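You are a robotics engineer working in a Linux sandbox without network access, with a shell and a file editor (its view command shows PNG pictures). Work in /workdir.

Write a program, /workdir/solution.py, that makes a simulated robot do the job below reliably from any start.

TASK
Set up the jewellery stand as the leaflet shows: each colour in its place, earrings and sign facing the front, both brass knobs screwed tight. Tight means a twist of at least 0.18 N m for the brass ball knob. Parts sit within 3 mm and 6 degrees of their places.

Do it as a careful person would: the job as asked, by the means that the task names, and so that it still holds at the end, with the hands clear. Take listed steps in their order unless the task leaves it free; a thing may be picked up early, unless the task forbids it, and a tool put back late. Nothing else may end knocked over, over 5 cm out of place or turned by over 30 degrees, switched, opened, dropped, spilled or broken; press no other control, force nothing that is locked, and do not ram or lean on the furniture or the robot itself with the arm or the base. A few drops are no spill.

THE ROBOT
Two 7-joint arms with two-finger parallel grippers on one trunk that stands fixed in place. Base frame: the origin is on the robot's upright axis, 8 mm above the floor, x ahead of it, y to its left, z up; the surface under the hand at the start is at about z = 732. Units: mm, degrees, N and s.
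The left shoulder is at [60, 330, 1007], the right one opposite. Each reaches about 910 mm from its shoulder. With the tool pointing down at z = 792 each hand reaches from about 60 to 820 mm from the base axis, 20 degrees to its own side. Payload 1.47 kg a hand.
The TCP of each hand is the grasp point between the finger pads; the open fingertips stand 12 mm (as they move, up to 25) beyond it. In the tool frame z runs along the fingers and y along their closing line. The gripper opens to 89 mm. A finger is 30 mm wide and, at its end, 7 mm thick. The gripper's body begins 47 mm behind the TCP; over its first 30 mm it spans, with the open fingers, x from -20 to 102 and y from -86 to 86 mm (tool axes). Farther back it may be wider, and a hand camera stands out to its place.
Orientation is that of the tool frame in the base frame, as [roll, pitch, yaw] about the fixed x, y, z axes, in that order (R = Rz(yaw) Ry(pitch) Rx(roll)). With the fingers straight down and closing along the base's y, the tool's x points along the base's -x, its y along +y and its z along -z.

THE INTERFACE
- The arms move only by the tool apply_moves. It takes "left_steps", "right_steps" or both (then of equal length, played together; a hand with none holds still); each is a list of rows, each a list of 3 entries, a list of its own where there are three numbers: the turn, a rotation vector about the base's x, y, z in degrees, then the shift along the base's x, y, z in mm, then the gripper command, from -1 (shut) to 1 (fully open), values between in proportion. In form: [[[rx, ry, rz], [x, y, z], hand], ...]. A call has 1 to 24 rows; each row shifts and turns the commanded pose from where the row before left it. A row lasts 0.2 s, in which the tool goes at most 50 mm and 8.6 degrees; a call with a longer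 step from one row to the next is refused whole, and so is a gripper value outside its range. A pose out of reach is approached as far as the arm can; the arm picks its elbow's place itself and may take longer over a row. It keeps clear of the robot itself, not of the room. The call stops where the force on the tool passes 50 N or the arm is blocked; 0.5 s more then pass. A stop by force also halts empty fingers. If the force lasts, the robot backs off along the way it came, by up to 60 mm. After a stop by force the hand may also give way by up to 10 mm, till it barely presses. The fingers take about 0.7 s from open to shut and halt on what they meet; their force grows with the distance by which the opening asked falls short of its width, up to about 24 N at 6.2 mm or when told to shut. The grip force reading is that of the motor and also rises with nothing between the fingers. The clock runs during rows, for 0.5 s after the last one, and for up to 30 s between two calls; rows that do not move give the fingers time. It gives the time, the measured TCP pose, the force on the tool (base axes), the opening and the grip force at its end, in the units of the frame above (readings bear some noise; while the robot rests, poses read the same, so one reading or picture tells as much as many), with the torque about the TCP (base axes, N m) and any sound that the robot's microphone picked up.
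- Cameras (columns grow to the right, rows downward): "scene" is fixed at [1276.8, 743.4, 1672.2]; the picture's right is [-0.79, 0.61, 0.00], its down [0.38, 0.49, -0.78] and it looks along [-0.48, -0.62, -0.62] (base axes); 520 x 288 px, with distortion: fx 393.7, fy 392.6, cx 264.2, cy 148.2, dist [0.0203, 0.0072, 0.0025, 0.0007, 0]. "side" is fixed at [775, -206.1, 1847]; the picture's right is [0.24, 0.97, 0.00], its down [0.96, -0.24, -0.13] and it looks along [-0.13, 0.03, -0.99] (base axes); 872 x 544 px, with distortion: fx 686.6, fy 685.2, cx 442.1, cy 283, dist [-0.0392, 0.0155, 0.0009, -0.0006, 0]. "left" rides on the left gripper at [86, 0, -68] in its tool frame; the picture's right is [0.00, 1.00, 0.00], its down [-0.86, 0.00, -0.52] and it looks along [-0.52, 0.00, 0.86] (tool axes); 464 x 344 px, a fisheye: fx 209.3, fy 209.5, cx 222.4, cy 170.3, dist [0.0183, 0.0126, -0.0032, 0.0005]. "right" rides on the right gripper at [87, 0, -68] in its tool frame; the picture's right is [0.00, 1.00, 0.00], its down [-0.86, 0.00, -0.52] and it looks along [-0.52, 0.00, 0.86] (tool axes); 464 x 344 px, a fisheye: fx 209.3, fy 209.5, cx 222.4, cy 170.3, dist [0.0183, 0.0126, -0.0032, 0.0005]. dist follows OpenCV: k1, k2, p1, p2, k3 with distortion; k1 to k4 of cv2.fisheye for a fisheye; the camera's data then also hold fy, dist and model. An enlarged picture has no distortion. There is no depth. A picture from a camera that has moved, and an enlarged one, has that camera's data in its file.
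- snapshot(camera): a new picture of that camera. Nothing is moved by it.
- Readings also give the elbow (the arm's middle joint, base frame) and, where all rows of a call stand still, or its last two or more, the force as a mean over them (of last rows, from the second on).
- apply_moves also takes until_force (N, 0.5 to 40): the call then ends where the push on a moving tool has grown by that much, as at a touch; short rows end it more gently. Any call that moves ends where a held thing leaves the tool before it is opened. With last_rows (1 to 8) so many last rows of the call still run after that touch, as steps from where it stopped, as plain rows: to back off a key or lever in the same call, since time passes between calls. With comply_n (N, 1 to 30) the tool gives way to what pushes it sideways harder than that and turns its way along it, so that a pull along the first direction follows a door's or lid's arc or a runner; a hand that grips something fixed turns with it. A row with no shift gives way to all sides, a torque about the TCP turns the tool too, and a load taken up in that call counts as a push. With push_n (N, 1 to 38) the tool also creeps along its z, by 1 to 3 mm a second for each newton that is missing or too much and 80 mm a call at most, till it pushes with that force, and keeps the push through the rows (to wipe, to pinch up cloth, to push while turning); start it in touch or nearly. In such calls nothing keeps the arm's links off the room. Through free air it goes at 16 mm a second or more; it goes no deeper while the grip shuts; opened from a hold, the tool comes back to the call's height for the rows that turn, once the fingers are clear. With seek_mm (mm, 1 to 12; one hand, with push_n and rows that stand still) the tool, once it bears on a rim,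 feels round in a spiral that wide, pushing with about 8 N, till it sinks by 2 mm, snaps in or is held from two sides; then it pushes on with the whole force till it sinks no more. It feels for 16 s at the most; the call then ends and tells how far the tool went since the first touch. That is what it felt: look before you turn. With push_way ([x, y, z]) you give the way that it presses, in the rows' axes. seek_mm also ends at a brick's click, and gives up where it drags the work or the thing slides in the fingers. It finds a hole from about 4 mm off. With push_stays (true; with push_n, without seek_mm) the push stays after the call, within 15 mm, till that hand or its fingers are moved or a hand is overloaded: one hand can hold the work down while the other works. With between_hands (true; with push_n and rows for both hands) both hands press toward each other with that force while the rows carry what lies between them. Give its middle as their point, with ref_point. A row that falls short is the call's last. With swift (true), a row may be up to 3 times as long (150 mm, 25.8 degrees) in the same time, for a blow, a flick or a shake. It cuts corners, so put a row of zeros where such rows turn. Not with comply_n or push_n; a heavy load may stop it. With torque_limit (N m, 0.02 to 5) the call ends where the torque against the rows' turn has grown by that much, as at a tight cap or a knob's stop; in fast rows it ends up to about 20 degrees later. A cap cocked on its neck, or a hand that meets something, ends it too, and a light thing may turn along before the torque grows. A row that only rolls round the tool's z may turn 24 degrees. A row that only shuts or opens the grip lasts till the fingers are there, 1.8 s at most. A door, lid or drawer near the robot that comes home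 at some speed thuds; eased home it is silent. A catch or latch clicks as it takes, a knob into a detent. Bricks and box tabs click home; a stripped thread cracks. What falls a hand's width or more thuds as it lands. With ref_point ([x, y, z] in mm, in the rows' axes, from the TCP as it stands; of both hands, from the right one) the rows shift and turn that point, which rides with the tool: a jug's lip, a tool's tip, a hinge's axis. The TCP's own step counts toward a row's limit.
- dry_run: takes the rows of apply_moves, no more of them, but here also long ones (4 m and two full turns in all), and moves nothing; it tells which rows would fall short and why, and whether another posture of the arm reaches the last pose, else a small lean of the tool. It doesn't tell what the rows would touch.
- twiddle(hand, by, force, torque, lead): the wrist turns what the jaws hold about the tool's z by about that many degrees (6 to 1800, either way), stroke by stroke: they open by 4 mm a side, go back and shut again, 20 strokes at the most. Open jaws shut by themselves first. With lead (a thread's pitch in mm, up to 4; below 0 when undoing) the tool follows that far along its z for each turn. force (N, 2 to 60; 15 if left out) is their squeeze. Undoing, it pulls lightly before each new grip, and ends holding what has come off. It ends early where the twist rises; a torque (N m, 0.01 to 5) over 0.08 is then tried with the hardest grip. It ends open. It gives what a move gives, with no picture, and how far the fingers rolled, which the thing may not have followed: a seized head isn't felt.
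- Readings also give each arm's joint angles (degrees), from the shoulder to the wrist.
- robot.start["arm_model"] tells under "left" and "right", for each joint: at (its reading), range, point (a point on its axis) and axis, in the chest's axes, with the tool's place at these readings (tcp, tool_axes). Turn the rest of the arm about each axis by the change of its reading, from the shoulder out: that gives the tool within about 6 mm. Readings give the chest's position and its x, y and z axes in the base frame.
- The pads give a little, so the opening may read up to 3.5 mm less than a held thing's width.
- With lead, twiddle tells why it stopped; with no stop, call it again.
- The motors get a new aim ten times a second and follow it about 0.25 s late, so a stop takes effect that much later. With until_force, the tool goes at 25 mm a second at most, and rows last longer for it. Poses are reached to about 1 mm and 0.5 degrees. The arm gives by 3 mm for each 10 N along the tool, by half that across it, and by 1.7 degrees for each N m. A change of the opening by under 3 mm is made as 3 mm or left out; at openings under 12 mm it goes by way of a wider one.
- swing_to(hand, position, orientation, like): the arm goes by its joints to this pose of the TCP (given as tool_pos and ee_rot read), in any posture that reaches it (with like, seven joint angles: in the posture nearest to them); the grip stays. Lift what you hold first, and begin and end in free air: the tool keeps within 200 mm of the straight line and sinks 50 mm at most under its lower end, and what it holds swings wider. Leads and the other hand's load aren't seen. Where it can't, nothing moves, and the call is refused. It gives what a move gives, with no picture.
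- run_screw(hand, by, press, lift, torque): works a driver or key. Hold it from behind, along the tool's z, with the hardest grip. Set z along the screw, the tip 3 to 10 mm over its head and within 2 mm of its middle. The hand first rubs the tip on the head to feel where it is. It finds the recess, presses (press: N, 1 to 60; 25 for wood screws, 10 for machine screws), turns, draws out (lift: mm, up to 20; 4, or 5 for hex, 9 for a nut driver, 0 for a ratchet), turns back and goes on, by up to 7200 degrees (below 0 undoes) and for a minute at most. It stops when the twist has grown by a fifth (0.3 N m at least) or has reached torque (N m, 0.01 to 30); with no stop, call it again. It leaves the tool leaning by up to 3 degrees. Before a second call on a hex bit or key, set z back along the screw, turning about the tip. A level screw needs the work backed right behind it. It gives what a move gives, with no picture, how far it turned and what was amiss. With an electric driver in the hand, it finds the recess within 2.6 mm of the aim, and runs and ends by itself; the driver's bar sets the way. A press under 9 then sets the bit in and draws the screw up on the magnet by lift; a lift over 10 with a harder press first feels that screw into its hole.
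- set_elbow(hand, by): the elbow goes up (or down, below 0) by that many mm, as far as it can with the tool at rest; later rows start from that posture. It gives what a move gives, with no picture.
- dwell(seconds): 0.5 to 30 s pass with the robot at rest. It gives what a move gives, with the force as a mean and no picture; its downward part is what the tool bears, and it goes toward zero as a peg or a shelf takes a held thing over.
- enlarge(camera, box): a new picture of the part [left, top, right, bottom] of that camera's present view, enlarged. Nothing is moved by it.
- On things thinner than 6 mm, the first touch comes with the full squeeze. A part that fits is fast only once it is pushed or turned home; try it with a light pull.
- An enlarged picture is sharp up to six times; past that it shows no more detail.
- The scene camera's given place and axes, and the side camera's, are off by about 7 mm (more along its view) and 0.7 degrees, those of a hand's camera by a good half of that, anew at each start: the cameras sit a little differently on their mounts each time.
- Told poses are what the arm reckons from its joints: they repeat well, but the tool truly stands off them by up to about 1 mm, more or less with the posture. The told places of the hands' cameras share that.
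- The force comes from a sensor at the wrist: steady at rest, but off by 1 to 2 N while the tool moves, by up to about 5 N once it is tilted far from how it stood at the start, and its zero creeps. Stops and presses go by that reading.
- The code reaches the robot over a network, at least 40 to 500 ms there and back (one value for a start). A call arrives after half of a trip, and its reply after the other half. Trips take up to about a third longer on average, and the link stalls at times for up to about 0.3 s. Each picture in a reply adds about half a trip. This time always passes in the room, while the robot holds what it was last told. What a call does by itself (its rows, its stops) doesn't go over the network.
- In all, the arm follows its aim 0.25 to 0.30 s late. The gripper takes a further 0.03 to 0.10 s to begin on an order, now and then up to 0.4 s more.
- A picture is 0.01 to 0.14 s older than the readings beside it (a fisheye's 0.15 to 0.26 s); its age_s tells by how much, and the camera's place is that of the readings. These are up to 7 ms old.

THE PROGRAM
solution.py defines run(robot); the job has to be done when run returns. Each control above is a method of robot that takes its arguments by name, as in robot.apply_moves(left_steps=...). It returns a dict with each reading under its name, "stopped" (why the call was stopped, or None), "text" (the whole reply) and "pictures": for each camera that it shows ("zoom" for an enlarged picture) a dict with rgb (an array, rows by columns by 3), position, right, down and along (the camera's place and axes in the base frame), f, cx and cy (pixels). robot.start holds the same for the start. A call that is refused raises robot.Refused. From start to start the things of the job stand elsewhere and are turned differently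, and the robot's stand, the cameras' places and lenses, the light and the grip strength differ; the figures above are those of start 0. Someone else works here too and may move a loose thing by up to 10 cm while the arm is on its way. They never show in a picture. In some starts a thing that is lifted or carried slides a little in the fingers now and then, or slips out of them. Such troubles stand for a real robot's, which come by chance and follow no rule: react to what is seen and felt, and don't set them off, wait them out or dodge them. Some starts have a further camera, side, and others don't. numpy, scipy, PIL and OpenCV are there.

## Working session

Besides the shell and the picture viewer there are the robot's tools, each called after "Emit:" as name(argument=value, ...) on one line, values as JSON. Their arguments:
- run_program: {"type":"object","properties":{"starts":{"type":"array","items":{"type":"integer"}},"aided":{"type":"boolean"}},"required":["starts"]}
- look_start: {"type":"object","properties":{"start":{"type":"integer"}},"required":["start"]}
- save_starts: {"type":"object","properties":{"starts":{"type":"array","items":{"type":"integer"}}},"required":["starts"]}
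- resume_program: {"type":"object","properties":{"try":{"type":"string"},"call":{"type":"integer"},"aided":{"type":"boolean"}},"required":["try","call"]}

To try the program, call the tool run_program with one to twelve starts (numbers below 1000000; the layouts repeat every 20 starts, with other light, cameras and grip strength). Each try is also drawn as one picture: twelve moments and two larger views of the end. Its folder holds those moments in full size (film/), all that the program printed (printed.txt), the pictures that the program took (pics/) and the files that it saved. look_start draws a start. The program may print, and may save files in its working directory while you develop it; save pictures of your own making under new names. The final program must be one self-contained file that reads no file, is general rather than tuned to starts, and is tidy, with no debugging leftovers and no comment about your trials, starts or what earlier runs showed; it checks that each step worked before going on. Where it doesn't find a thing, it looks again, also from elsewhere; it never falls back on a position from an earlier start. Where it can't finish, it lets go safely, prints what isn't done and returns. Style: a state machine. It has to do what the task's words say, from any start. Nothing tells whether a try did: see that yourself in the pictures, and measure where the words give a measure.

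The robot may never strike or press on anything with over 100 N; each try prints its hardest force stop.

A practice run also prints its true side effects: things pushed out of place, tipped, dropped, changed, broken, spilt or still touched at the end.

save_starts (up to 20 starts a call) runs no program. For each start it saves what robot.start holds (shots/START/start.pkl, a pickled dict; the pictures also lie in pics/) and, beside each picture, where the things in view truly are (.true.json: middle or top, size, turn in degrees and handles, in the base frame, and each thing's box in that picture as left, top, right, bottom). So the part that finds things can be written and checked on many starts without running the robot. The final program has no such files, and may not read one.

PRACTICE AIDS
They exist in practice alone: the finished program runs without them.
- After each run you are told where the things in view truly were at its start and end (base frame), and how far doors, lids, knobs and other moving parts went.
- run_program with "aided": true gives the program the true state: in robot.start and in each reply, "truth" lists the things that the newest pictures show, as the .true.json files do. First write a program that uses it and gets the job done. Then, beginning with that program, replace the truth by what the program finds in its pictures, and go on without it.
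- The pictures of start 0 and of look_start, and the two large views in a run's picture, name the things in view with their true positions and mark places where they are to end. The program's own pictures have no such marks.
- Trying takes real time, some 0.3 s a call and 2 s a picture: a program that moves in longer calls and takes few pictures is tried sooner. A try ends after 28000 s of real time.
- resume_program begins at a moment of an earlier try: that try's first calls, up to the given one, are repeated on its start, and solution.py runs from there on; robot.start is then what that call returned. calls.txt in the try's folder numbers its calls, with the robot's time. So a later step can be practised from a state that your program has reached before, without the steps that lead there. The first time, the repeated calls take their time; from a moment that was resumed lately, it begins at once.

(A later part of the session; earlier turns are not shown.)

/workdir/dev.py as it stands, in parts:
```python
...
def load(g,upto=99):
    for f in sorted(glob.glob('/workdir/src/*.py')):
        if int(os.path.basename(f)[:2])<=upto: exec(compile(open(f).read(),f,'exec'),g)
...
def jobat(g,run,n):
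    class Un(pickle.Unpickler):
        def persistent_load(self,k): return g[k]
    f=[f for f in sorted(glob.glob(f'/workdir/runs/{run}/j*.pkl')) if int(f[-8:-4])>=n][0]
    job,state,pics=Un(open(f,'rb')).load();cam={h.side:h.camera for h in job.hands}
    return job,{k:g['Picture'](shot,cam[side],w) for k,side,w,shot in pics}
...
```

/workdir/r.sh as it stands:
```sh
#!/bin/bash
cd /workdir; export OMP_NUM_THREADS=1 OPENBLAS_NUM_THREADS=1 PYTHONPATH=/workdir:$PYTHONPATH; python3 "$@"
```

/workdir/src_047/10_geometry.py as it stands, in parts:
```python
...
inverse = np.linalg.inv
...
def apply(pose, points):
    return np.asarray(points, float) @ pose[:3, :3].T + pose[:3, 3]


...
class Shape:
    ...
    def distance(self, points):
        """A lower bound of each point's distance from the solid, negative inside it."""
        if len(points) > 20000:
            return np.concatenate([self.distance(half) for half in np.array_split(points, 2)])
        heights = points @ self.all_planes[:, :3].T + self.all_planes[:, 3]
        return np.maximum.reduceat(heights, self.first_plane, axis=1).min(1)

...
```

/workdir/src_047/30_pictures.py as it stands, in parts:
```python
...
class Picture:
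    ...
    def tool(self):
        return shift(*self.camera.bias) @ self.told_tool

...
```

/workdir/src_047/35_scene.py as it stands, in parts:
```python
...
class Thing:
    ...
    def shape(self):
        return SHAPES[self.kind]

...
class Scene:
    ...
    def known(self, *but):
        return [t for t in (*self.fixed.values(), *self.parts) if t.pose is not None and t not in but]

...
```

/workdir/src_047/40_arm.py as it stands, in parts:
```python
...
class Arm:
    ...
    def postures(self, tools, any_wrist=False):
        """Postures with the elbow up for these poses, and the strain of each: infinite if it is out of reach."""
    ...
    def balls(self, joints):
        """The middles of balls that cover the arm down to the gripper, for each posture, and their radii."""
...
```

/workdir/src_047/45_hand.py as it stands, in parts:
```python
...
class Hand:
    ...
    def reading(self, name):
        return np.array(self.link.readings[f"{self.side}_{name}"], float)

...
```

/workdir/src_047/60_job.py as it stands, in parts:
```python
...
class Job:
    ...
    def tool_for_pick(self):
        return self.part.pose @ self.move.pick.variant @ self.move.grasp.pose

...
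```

View /workdir/v/b.png

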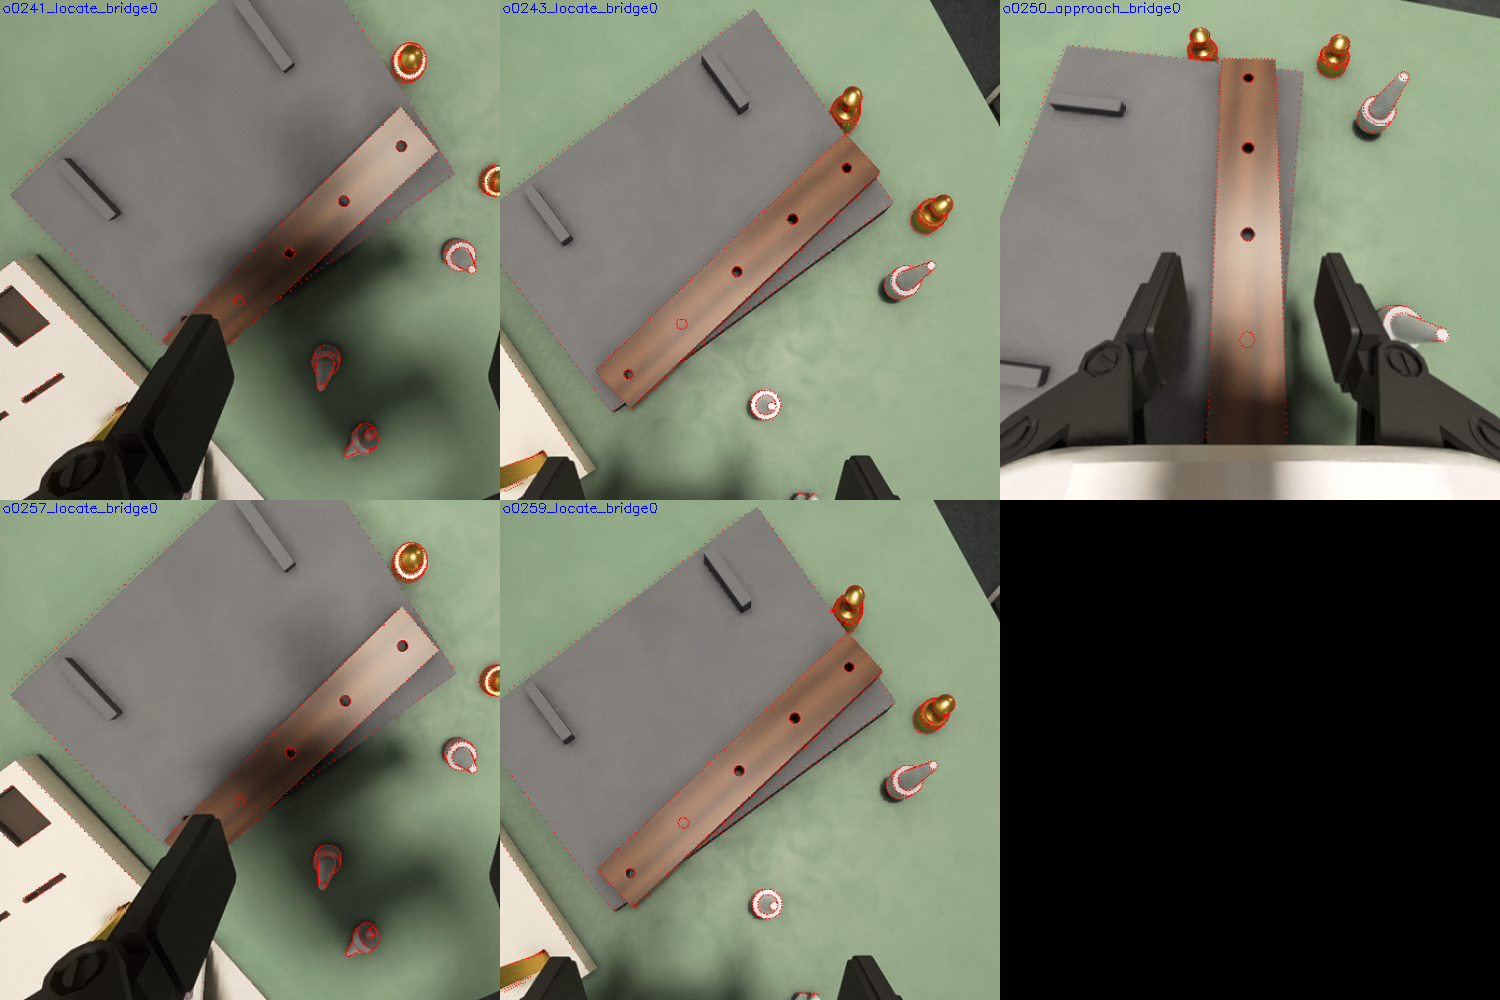

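View /workdir/v/a.png

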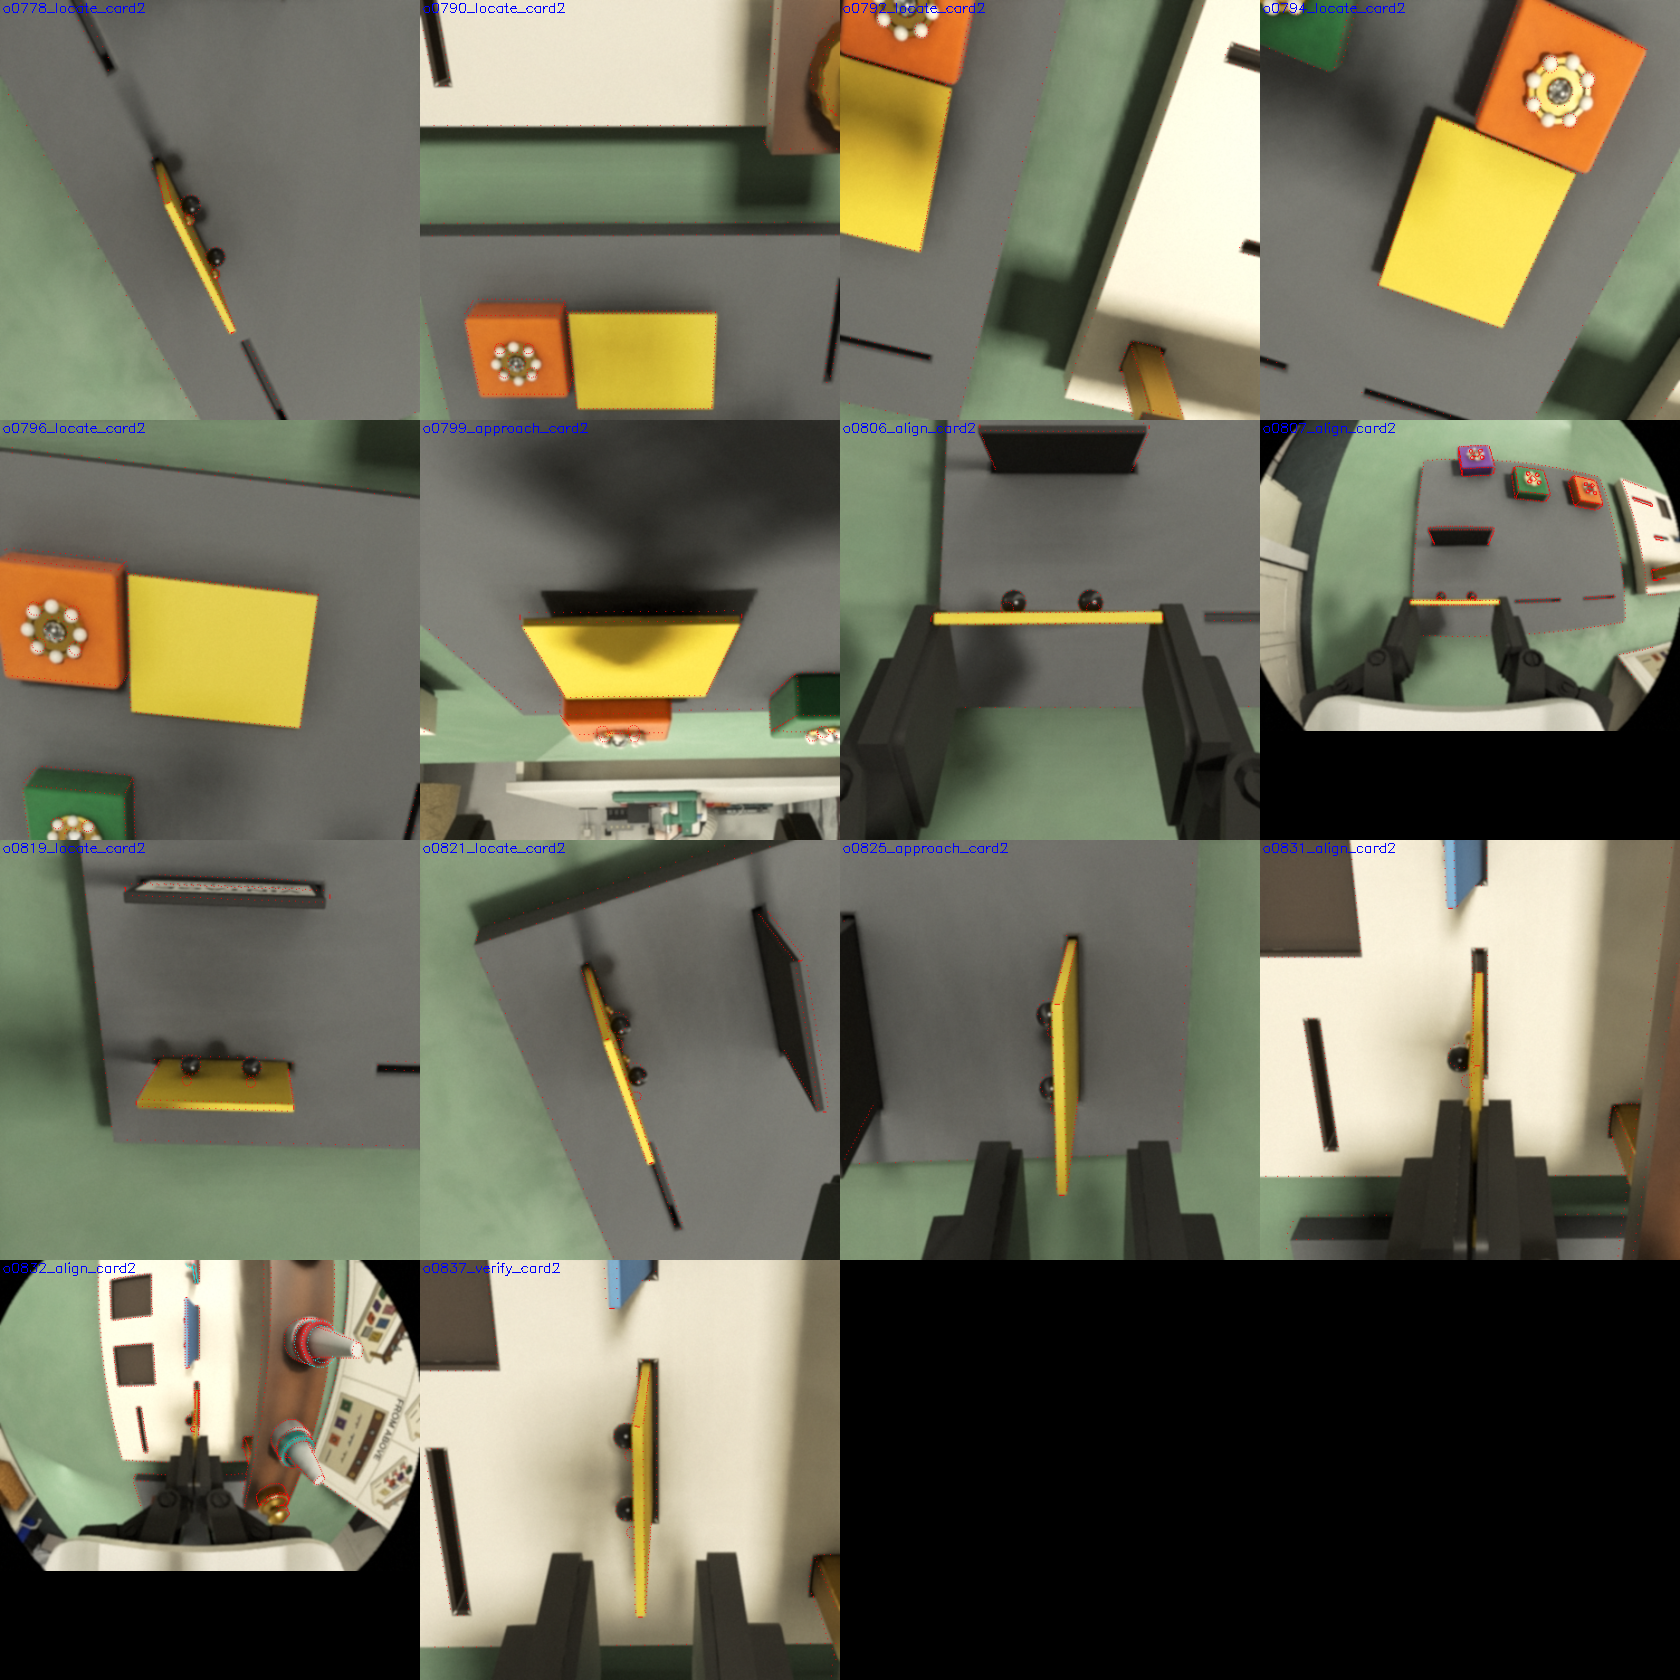

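```bash
cd /workdir && cat src/40_arm.py dev.py m48.py && grep -n "RESTS\|STANDING\|SLOTTED\|SYMMETRY\|FITS" src/20_kit.py && sed -n '/^RESTS/,/^}/p' src/20_kit.py && grep -n "card\|sign" src/20_kit.py; grep -h "blocked" runs/0[34]*/log.txt | cut -c1-140 | sed 's/call [0-9]*//; s/row [0-9]*//' | sort | uniq -c; grep -l "blocked" runs/0[34]*/log.txt
```

```text
# ---------------------------------------------------------------------------
# The arms: where they reach, and how much room they need
# ---------------------------------------------------------------------------

EASY_POSTURE = np.array([0.0, 30, 0, 100, 0, 60, 0])
LONGEST_STRETCH = 641.0


class Arm:
    """The kinematics of an arm. Its methods take and give whole stacks of postures and poses."""

    def __init__(self, start, side):
        model, chest = start["arm_model"][side], shift(*start["chest position"])
        chest[:3, :3] = np.transpose(start["chest axes"])
        self.at, self.range = np.array(model["at"]), np.array(model["range"])
        self.points, self.axes = apply(chest, model["point"]), unit(model["axis"] @ chest[:3, :3].T)
        self.tool = shift(*apply(chest, model["tcp"]))
        self.tool[:3, :3] = Rotation.from_matrix(chest[:3, :3] @ np.transpose(model["tool_axes"])).as_matrix()
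        self.shoulder = self.points[1]
        self.crosses = [np.cross(np.eye(3), axis) for axis in self.axes]

    def forward(self, joints):
        """The tool's poses, and a point and the direction of each joint's axis."""
        angles = np.radians(joints - self.at)[..., None, None]
        rotation, offset, points, axes = np.tile(np.eye(3), (len(joints), 1, 1)), 0, [], []
        for i, cross in enumerate(self.crosses):
            points.append(rotation @ self.points[i] + offset)
            axes.append(rotation @ self.axes[i])
            step = np.sin(angles[:, i]) * cross + (1 - np.cos(angles[:, i])) * (cross @ cross)
            rotation = rotation + rotation @ step
            offset = points[-1] - rotation @ self.points[i]
        tools = np.tile(np.eye(4), (len(joints), 1, 1))
        tools[:, :3, :3], tools[:, :3, 3] = rotation, offset
        return tools @ self.tool, np.stack(points, 1), np.stack(axes, 1)

    def approach(self, joints, tools, rounds, moving=np.ones(7)):
        """The postures that come nearest to the poses by the least motion, and by how far they miss them."""
        for _ in range(rounds + 1):
            reached, points, axes = self.forward(joints)
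            turns = Rotation.from_matrix(tools[:, :3, :3] @ reached[:, :3, :3].transpose(0, 2, 1)).as_rotvec()
            errors = np.c_[(tools - reached)[:, :3, 3] / 1000, turns]
            slopes = np.dstack([np.cross(axes, reached[:, None, :3, 3] - points) / 1000, axes]) * moving[:, None]
            pull = np.linalg.solve(slopes.transpose(0, 2, 1) @ slopes + 2e-5 * np.eye(6), errors[..., None])
            steps = np.degrees(slopes @ pull)[..., 0]
            steps *= np.minimum(1, 25 / np.maximum(np.abs(steps).max(1, keepdims=True), 1e-9))
            joints = np.clip(joints + steps, self.range[:, 0] + 6, self.range[:, 1] - 6)
            joints[:, 3] = np.minimum(joints[:, 3], 152)
        return joints, norm(errors * [1000, 1000, 1000, 200, 200, 200])

    def postures(self, tools, any_wrist=False):
        """Postures with the elbow up for these poses, and the strain of each: infinite if it is out of reach."""
        tools = np.reshape(tools, (-1, 4, 4))
        joints = np.tile(EASY_POSTURE, (len(tools), 1))
        out = tools[:, :3, 3] - 247 * tools[:, :3, 2] - self.shoulder
        joints[:, 0] = np.degrees(np.arctan2(out[:, 1], out[:, 0])) * np.sign(self.axes[0, 2])
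        easy, _, axes = self.forward(joints)
        relative = easy[:, :3, :3].transpose(0, 2, 1) @ tools[:, :3, :3]
        roll = np.arctan2(relative[:, 1, 0] - relative[:, 0, 1], relative[:, 0, 0] + relative[:, 1, 1])
        joints[:, 6] = np.degrees(roll) * np.sign((axes[:, 6] * easy[:, :3, 2]).sum(1))
        joints, missed = self.approach(joints, tools, 9, np.arange(7) != 2)
        stretch = norm(self.forward(joints)[1][:, 4] - self.shoulder)
        strain = ((np.maximum(stretch - 600, 0) / 30) ** 2 + (joints[:, 6] / 130) ** 2 + (joints[:, 4] / 70) ** 4
                  + (np.maximum(30 - joints[:, 5], 0) / 15) ** 2)
        easy_wrist = (joints[:, 5] > 8) & (np.abs(joints[:, [4, 6]]) < [100, 160]).all(1)
        strain[~easy_wrist] = 10 if any_wrist else np.inf
        return joints, np.where((missed < 0.5) & (stretch < LONGEST_STRETCH), strain, np.inf)

    def follow(self, joints, path):
        """The postures that the arm takes along a path of poses, or None if it cannot keep to it."""
        postures = [np.array([joints], float)]
        for tool in path:
            posture, missed = self.approach(postures[-1], tool[None], 2)
            if missed[0] > 1.5:
                return None
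            postures.append(posture)
        return np.vstack(postures[1:])

    def balls(self, joints):
        """The middles of balls that cover the arm down to the gripper, for each posture, and their radii."""
        tools, points, axes = self.forward(np.reshape(joints, (-1, 7)))
        shoulder, upper, elbow, wrist = points[:, 1:5].transpose(1, 0, 2)
        back = unit(axes[:, 4] * ((elbow - wrist) * axes[:, 4]).sum(1, keepdims=True))
        elbow_out, wrist_out = (axes[:, i] * np.sign(self.shoulder[1]) for i in (3, 5))
        sag = 4 * unit(elbow - wrist - 342 * back)
        flange, crown = (tools[:, :3, 3] - behind * tools[:, :3, 2] for behind in (170, 290))
        links = [(shoulder, upper, 48, 12), (elbow - 30 * elbow_out, elbow + 80 * elbow_out, 46, 6),
                 (elbow + 55 * elbow_out, wrist + 200 * back + sag, 42, 9),
                 (elbow + 80 * elbow_out, wrist + 260 * back + 75 * elbow_out, 44, 5),
                 (wrist + 260 * back + sag, wrist + 130 * back + sag, 44, 7), (wrist + 110 * back + sag, wrist, 42, 6),
                 (wrist + 130 * back + 25 * wrist_out, wrist + 30 * back + 70 * wrist_out, 40, 6),
                 (wrist - 20 * wrist_out, wrist + 72 * wrist_out, 41, 5), (crown, flange, 46, 6),
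                 (wrist, flange, 44, 5)]
        middles = np.concatenate([np.linspace(a, b, count, axis=1) for a, b, _, count in links], axis=1)
        return middles, np.concatenate([np.full(count, radius) for *_, radius, count in links])
from tools import *
import time,sys,os
np.set_printoptions(precision=2,suppress=True,linewidth=170)
def load(g,upto=99):
    for f in sorted(glob.glob('/workdir/src/*.py')):
        if int(os.path.basename(f)[:2])<=upto: exec(compile(open(f).read(),f,'exec'),g)
def draw(pic,items,z=1,col=(0,0,255)):
    im=cv2.resize(np.ascontiguousarray(pic.shot['rgb'][:,:,::-1]),None,fx=z,fy=z,interpolation=cv2.INTER_CUBIC)
    for it in items:
        _,px,_=pic.outline(it[0],it[1],it[2] if len(it)>2 else [])
        for u,v in np.round((px+.5)*z-.5).astype(int): im[v:v+1+(z>1.5),u:u+1+(z>1.5)]=col
    return im
def toolpose(r,h):
    T=np.eye(4);T[:3,:3]=Rot.from_euler('xyz',r[h+'_ee_rot'],degrees=True).as_matrix();T[:3,3]=r[h+'_tool_pos'];return T
def offline(g,run,name='s.pkl'):
    s=int(run.split('start')[1].split('/')[0]);S=pickle.load(open(f'{run}/{name}','rb'));sc=g['Scene']();sc.table=S['table']
    for k,t in sc.fixed.items(): t.pose=S['fixed'][k]
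    for t,p in zip(sc.parts,S['parts']): t.pose=p
    st=S.get('start') or pickle.load(open(f'shots/{s}/start.pkl','rb'))
    cams={h:g['Camera'](st['pictures'][h],toolpose(st,h)) for h in('left','right')}
    for c,m in zip(cams.values(),S['cams']): c.mount,c.gains=m
    return sc,cams,lambda n,h,w=88.9:g['Picture'](loadpic(glob.glob(f'{run}/pics/{n:03d}*.png')[0]),cams[h],w)
def jobat(g,run,n):
    class Un(pickle.Unpickler):
        def persistent_load(self,k): return g[k]
    f=[f for f in sorted(glob.glob(f'/workdir/runs/{run}/j*.pkl')) if int(f[-8:-4])>=n][0]
    job,state,pics=Un(open(f,'rb')).load();cam={h.side:h.camera for h in job.hands}
    return job,{k:g['Picture'](shot,cam[side],w) for k,side,w,shot in pics}
def d(a,b): return np.r_[(b-a)[:3,3],Rot.from_matrix(b[:3,:3]@a[:3,:3].T).as_rotvec(degrees=True)]
from dev import *
load(globals())
for run,n in [a.split('@') for a in sys.argv[1:]]:
    job,pics=jobat(globals(),run,int(n));job.failed.clear();t0=time.time();P=job.planner();m=P.first_carry(job.place(job.step)) or P.drag(job.place(job.step))
    print(run,n,job.part,m and (m.hand.side,round(m.cost,1),m.manner,m.put.station.pose[:3,3],tilt_of(m.put.station.pose@m.put.variant)),'%.0fs'%(time.time()-t0))
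177:SYMMETRY = {"post": 90, "bridge": 180, "knob": 0, "cone": 0, "ring": 0, "card": 360, "pad": 90, "sign": 360}
180:RESTS = {
190:STANDING, SLOTTED = ("knob", "ring", "pad"), ("card", "sign")
206:FITS = {"post": ("plinth", 14, 4), "bridge": ("plinth", 21, 4), "knob": ("post", 9, 6.3), "cone": ("bridge", PEG, 3.5),
RESTS = {
    "post": ((0, 90), (90, 360)),
    "bridge": ((0, 180), (90, 180)),
    "knob": ((0, 0), (90, 360), (112, 360)),
    "cone": ((0, 0), (106, 360)),
    "ring": ((0, 0), (90, 180)),
    "card": ((-90, 360), (101, 360), (78, 360)),
    "pad": ((0, 90), (90, 360), (180, 90)),
    "sign": ((-90, 360), (90, 360)),
}
21:    "card": ("pink", "blue", "yellow"),
47:        shape.piece([[sign * x, side * (half + y), tip + z] for x, z in profile for sign in (-1, 1) for y in (0, 7)])
120:def card_shape():
135:def sign_shape():
170:    "card": card_shape(),
172:    "sign": sign_shape(),
177:SYMMETRY = {"post": 90, "bridge": 180, "knob": 0, "cone": 0, "ring": 0, "card": 360, "pad": 90, "sign": 360}
186:    "card": ((-90, 360), (101, 360), (78, 360)),
188:    "sign": ((-90, 360), (90, 360)),
190:STANDING, SLOTTED = ("knob", "ring", "pad"), ("card", "sign")
191:SLOT_PLAY = 6.0  # The angle by which a card or the sign can lean in its slot.
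201:    "card": [(SLOT_X, y, SLOT_FLOOR) for y in SLOT_YS],
203:    "sign": [(FRONT_X, SIGN_Y, SLOT_FLOOR)],
207:        "ring": ("cone", 33, 6), "card": ("plinth", 13, 6), "pad": ("plinth", 5, 2.5), "sign": ("plinth", 13, 6)}
212:    "card": [(TRAY_SLOT_X, y, TRAY_SLOT_FLOOR) for y in TRAY_SLOT_YS],
213:    "sign": [(-12, 86, TRAY_SLOT_FLOOR)],
     11     apply_moves stopped in  (left hand): the arm was blocked (forearm on something outside); the commanded pose is now the meas
runs/047_start94/log.txt
```

```bash
cd /workdir && sed -n 115,150p src/20_kit.py && cat > m49.py <<'E'
from dev import *
load(globals())
job,pics=jobat(globals(),'047_start94',251)
h=job.hand;sc=job.scene
print(h.side,h.reading('joint angles'),h.tool[:3,3],job.tool_for_pick()[:3,3],h.tool[:3,2],h.reading('elbow'))
for j in (h.reading('joint angles'),h.arm.postures(job.tool_for_pick())[0][0]):
    print(j)
    m,r=h.arm.balls(j)
    for t in sc.known():
        g=t.shape.distance(apply(inverse(t.pose),m[0]))-r
        if g.min()<50: print(t,g.min(),g.argmin(),m[0][g.argmin()])
print(sc.leaflet.pose,sc.leaflet.shape.corners)
E
./r.sh m49.py; ls runs/047_start94/film
```

```text
    for y, z in itertools.product((-width / 2, width / 2), (0, height)):
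        shape.line([-0.6, y, z], [0.6, y, z], 0.12)
    return shape


def card_shape():
    shape = plate_shape(2.4, 50, 64)
    for y in (-11, 11):
        shape.ball([4.75, y, 30.8], 3.5).ball([2.6, y, 45.3], 1.6)
    return shape.trimmed([4.75], (-12, -10, 10, 12), (27.4, 34.2))


def pad_shape():
    shape = Shape(2.0).box((-19.9, 19.9), (-19.9, 19.9), (0, 15.7)).rim(3.8, 18.8)
    shape.piece(np.vstack([circle(10.5, 15.7, 8), circle(9, 17.5, 8)]))
    for middle in circle(8.55, 19.5, 4):
        shape.ball(middle, 2.15)
    return shape.trimmed((-5, 0, 5), (-4, 4), [17.6])


def sign_shape():
    shape = plate_shape(3, 58, 52).loop([[1.5, -26, 17], [1.5, 26, 17], [1.5, 26, 49], [1.5, -26, 49]])
    return shape.trimmed([1.5], (-22, 0, 22), (20, 32, 46))


def frame_tray_shape():
    shape = Shape(2.5).box((-100, 100), (-150, 150), (0, TRAY_TOP), spacing=6.0)
    for y in TRAY_CONE_YS:
        shape.rim(4.6, TRAY_TOP, POST_X, y)
    for y in TRAY_POST_YS:
        shape.oblong(POST_X, y, TRAY_TOP, 16.5, 16.5)
    for y in (-90, 90):
        shape.box((35, 89), (y - 5, y + 5), (TRAY_TOP, RAIL_TOP), edges=False)
    return shape


left [ 10.4  64.2  31.1  66.2  19.   20.3 -66.6] [ 741.63 -102.08  823.39] [ 733.56 -107.73  790.34] [ 0.3  -0.67 -0.68] [ 333.9  251.9 1094. ]
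[ 10.4  64.2  31.1  66.2  19.   20.3 -66.6]
cream leaflet 4.094010683200345 22 [ 413.27  235.01 1069.55]
gold post 29.865968990463543 55 [605.37 108.39 919.28]
[ 28.98  64.     0.    60.72  62.73  31.38 -86.84]
cream leaflet 7.459182758320942 25 [ 435.62  129.75 1070.14]
gold post 9.009623712686498 61 [687.52   7.71 906.34]
[[  0.98  -0.18   0.   563.45]
 [  0.18   0.98  -0.   226.23]
 [ -0.     0.     1.   746.09]
 [  0.     0.     0.     1.  ]] [array([[  -3.15, -209.15,   -0.85],
       [  -3.96, -209.41,    0.02],
       [  -4.31, -209.15,    1.15],
       [  -3.25, -208.  ,   -1.2 ],
       [  -4.46, -208.  ,   -0.27],
       [  -4.66, -208.  ,    1.25],
       [  -3.15, -206.85,   -0.85],
       [  -3.96, -206.59,    0.02],
       [  -4.31, -206.85,    1.15],
       [  -2.02, -209.41,   -0.49],
       [  -2.73, -210.  ,    0.73],
       [  -3.44, -209.41,    1.96],
       [  -1.73, -208.  ,   -1.  ],
       [  -3.73, -208.  ,    2.46],
       [  -2.02, -206.59,   -0.49],
       [  -2.73, -206.  ,    0.73],
       [  -3.44, -206.59,    1.96],
       [  -1.15, -209.15,    0.31],
       [  -1.51, -209.41,    1.44],
       [  -2.31, -209.15,    2.31],
       [  -0.8 , -208.  ,    0.21],
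       [  -1.  , -208.  ,    1.73],
       [  -2.21, -208.  ,    2.66],
       [  -1.15, -206.85,    0.31],
       [  -1.51, -206.59,    1.44],
       [  -2.31, -206.85,    2.31],
       [-151.15, -209.15,  255.5 ],
       [-151.96, -209.41,  256.37],
       [-152.31, -209.15,  257.5 ],
       [-151.25, -208.  ,  255.14],
       [-152.46, -208.  ,  256.08],
       [-152.66, -208.  ,  257.59],
       [-151.15, -206.85,  255.5 ],
       [-151.96, -206.59,  256.37],
       [-152.31, -206.85,  257.5 ],
       [-150.02, -209.41,  255.85],
       [-150.73, -210.  ,  257.08],
       [-151.44, -209.41,  258.3 ],
       [-149.73, -208.  ,  255.34],
       [-151.73, -208.  ,  258.81],
       [-150.02, -206.59,  255.85],
       [-150.73, -206.  ,  257.08],
       [-151.44, -206.59,  258.3 ],
       [-149.15, -209.15,  256.65],
       [-149.51, -209.41,  257.78],
       [-150.31, -209.15,  258.65],
       [-148.8 , -208.  ,  256.56],
       [-149.  , -208.  ,  258.08],
       [-150.21, -208.  ,  259.01],
       [-149.15, -206.85,  256.65],
       [-149.51, -206.59,  257.78],
       [-150.31, -206.85,  258.65],
       [  -3.15,  206.85,   -0.85],
       [  -3.96,  206.59,    0.02],
       [  -4.31,  206.85,    1.15],
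       [  -3.25,  208.  ,   -1.2 ],
       [  -4.46,  208.  ,   -0.27],
       [  -4.66,  208.  ,    1.25],
       [  -3.15,  209.15,   -0.85],
       [  -3.96,  209.41,    0.02],
       [  -4.31,  209.15,    1.15],
       [  -2.02,  206.59,   -0.49],
       [  -2.73,  206.  ,    0.73],
       [  -3.44,  206.59,    1.96],
       [  -1.73,  208.  ,   -1.  ],
       [  -3.73,  208.  ,    2.46],
       [  -2.02,  209.41,   -0.49],
       [  -2.73,  210.  ,    0.73],
       [  -3.44,  209.41,    1.96],
       [  -1.15,  206.85,    0.31],
       [  -1.51,  206.59,    1.44],
       [  -2.31,  206.85,    2.31],
       [  -0.8 ,  208.  ,    0.21],
       [  -1.  ,  208.  ,    1.73],
       [  -2.21,  208.  ,    2.66],
       [  -1.15,  209.15,    0.31],
       [  -1.51,  209.41,    1.44],
       [  -2.31,  209.15,    2.31],
       [-151.15,  206.85,  255.5 ],
       [-151.96,  206.59,  256.37],
       [-152.31,  206.85,  257.5 ],
       [-151.25,  208.  ,  255.14],
       [-152.46,  208.  ,  256.08],
       [-152.66,  208.  ,  257.59],
       [-151.15,  209.15,  255.5 ],
       [-151.96,  209.41,  256.37],
       [-152.31,  209.15,  257.5 ],
       [-150.02,  206.59,  255.85],
       [-150.73,  206.  ,  257.08],
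       [-151.44,  206.59,  258.3 ],
       [-149.73,  208.  ,  255.34],
       [-151.73,  208.  ,  258.81],
       [-150.02,  209.41,  255.85],
       [-150.73,  210.  ,  257.08],
       [-151.44,  209.41,  258.3 ],
       [-149.15,  206.85,  256.65],
       [-149.51,  206.59,  257.78],
       [-150.31,  206.85,  258.65],
       [-148.8 ,  208.  ,  256.56],
       [-149.  ,  208.  ,  258.08],
       [-150.21,  208.  ,  259.01],
       [-149.15,  209.15,  256.65],
       [-149.51,  209.41,  257.78],
       [-150.31,  209.15,  258.65]]), array([[  -6., -205.,    0.],
       [  -6.,  205.,    0.],
       [-200., -205.,    0.],
       [-200.,  205.,    0.],
       [-200., -205.,    5.],
       [-200.,  205.,    5.],
       [-135., -205.,  215.],
       [-135.,  205.,  215.]])]
00_0s.png
01_40s.png
02_96s.png
03_160s.png
04_233s.png
05_331s.png
06_465s.png
07_649s.png
08_913s.png
09_1067s.png
10_1249s.png
11_1413s.png
```

```bash
cd /workdir && grep -H "plan_bridge0.*GRASP" runs/0[34]*/log.txt | awk '{print $1,$3,$5,$7,$8,$9}' | sed 's/log.txt//; s/runs.//' | sort -t' ' -k3 -n -r | uniq | head -40 | column -c 200; cat m36.py
```

```text
from dev import *
load(globals())
job,pics=jobat(globals(),sys.argv[1],int(sys.argv[2]));sc=job.scene;t=job.part
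print(t,t.middle,heading(t.pose[:3,0]),sc.plinth.middle,heading(sc.plinth.pose[:3,0]))
Pl=job.planner();goal=Pl.station(job.place(job.step),seat=True,goal=True)
for h in job.hands:
    a,b=Pl.candidates(Pl.source,h,None),Pl.candidates(goal,h,None);print(h.side,len(a),len(b));R=[]
    for g in grasps(t.kind):
        p,q=Pl.reach(Pl.source,h,g),Pl.reach(goal,h,g)
        if p and q: R.append((g.cost+p.cost+q.cost,p.cost,q.cost,angle(g.pose[:3,2],-Z),apply(g.pose,[86,0,-68])))
    for r in sorted(R,key=lambda r:r[0])[:14]: print('  %.1f %.1f %.1f lean %.0f'%r[:4],r[4])bash: column: command not found
```

```bash
cd /workdir && grep -H "plan_bridge0.*GRASP" runs/0[34]*/log.txt | awk '{print $1,$3,$5,$7,$8,$9}' | sed 's/.log.txt//; s/runs.//' | sort -t' ' -k3 -n -r | grep -v 047_start94 | head -24 | paste - - - ; ./r.sh m36.py 047_start94 243;  grep "bridge" runs/044_start74/log.txt | grep "plan\|locate" | cut -c1-150
```

```text
038_start74:269 right 7.2 goal lean 37/37	044_start74:182 right 7.0 goal lean 37/37	038_start74:250 right 7.0 goal lean 37/37
038_start74:231 right 6.9 goal lean 37/37	038_start74:212 right 6.9 goal lean 37/37	038_start74:193 right 6.9 goal lean 37/37
038_start74:174 right 6.7 goal lean 37/37	042_start74:310 right 6.2 goal lean 37/37	042_start74:261 right 5.9 goal lean 37/37
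047_start83:263 right 5.8 goal lean 17/17	042_start74:241 right 5.8 goal lean 37/37	042_start74:221 right 5.8 goal lean 37/37
042_start74:281 right 5.6 goal lean 37/37	046_start83:171 right 5.1 goal lean 17/17	038_start68:198 right 5.0 goal lean 27/27
038_start72:164 right 4.0 goal lean 17/17	047_start86:263 right 3.9 goal lean 7/7	044_start77:155 right 3.9 goal lean 1/0
042_start77:156 right 3.9 goal lean 7/7	046_start84:89 right 2.7 goal lean 0/0	046_start81:175 right 2.4 goal lean 7/7
046_start82:147 right 1.9 goal lean 0/0	042_start71:88 right 1.7 goal lean 0/0	038_start71:88 right 1.7 goal lean 0/0
walnut bridge [ 750.49 -150.63  768.46] 22.572373714823822 [698.32 191.98 758.06] 12.765563661665752
left 1 86
  11.1 6.7 3.9 lean 47 [  0.    36.91 137.13]
right 39 12
118 locate_bridge0 walnut bridge [ 879.8 -107.7  769.1] tilt 1 [-0.3 -0.3  0. ] 1s
118 plan_bridge0 1s
143 locate_bridge0 walnut bridge [ 879.8 -107.6  769.1] tilt 1 [-0.   0.1  0. ] 1s
143 plan_bridge0 right cost 3.0 DRAG [ 781.7 -135.5  755.5] lean 40/40 tilt 1 60 60 1s
156 locate_bridge0 walnut bridge [ 804.1 -124.8  765.8] tilt 13 [23.8 10.6  4.5] 3s
156 plan_bridge0 right cost 1.6 PULL [ 751.5 -123.3  760. ] lean 24/24 tilt 13 60 60 1s
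171 locate_bridge0 walnut bridge [ 799.  -125.5  761.4] tilt 0 [47.6 -2.3 -4.6] 6s
171 plan_bridge0 right cost 0.8 PULL [ 769.1 -124.9  755.4] lean 24/24 tilt 0 60 60 1s
182 locate_bridge0 walnut bridge [ 770.6 -125.8  761.6] tilt 1 [ 1.4 -0.9  0.2] 3s
182 plan_bridge0 right cost 7.0 GRASP goal lean 37/37 tilt 0 58 58 0s
```

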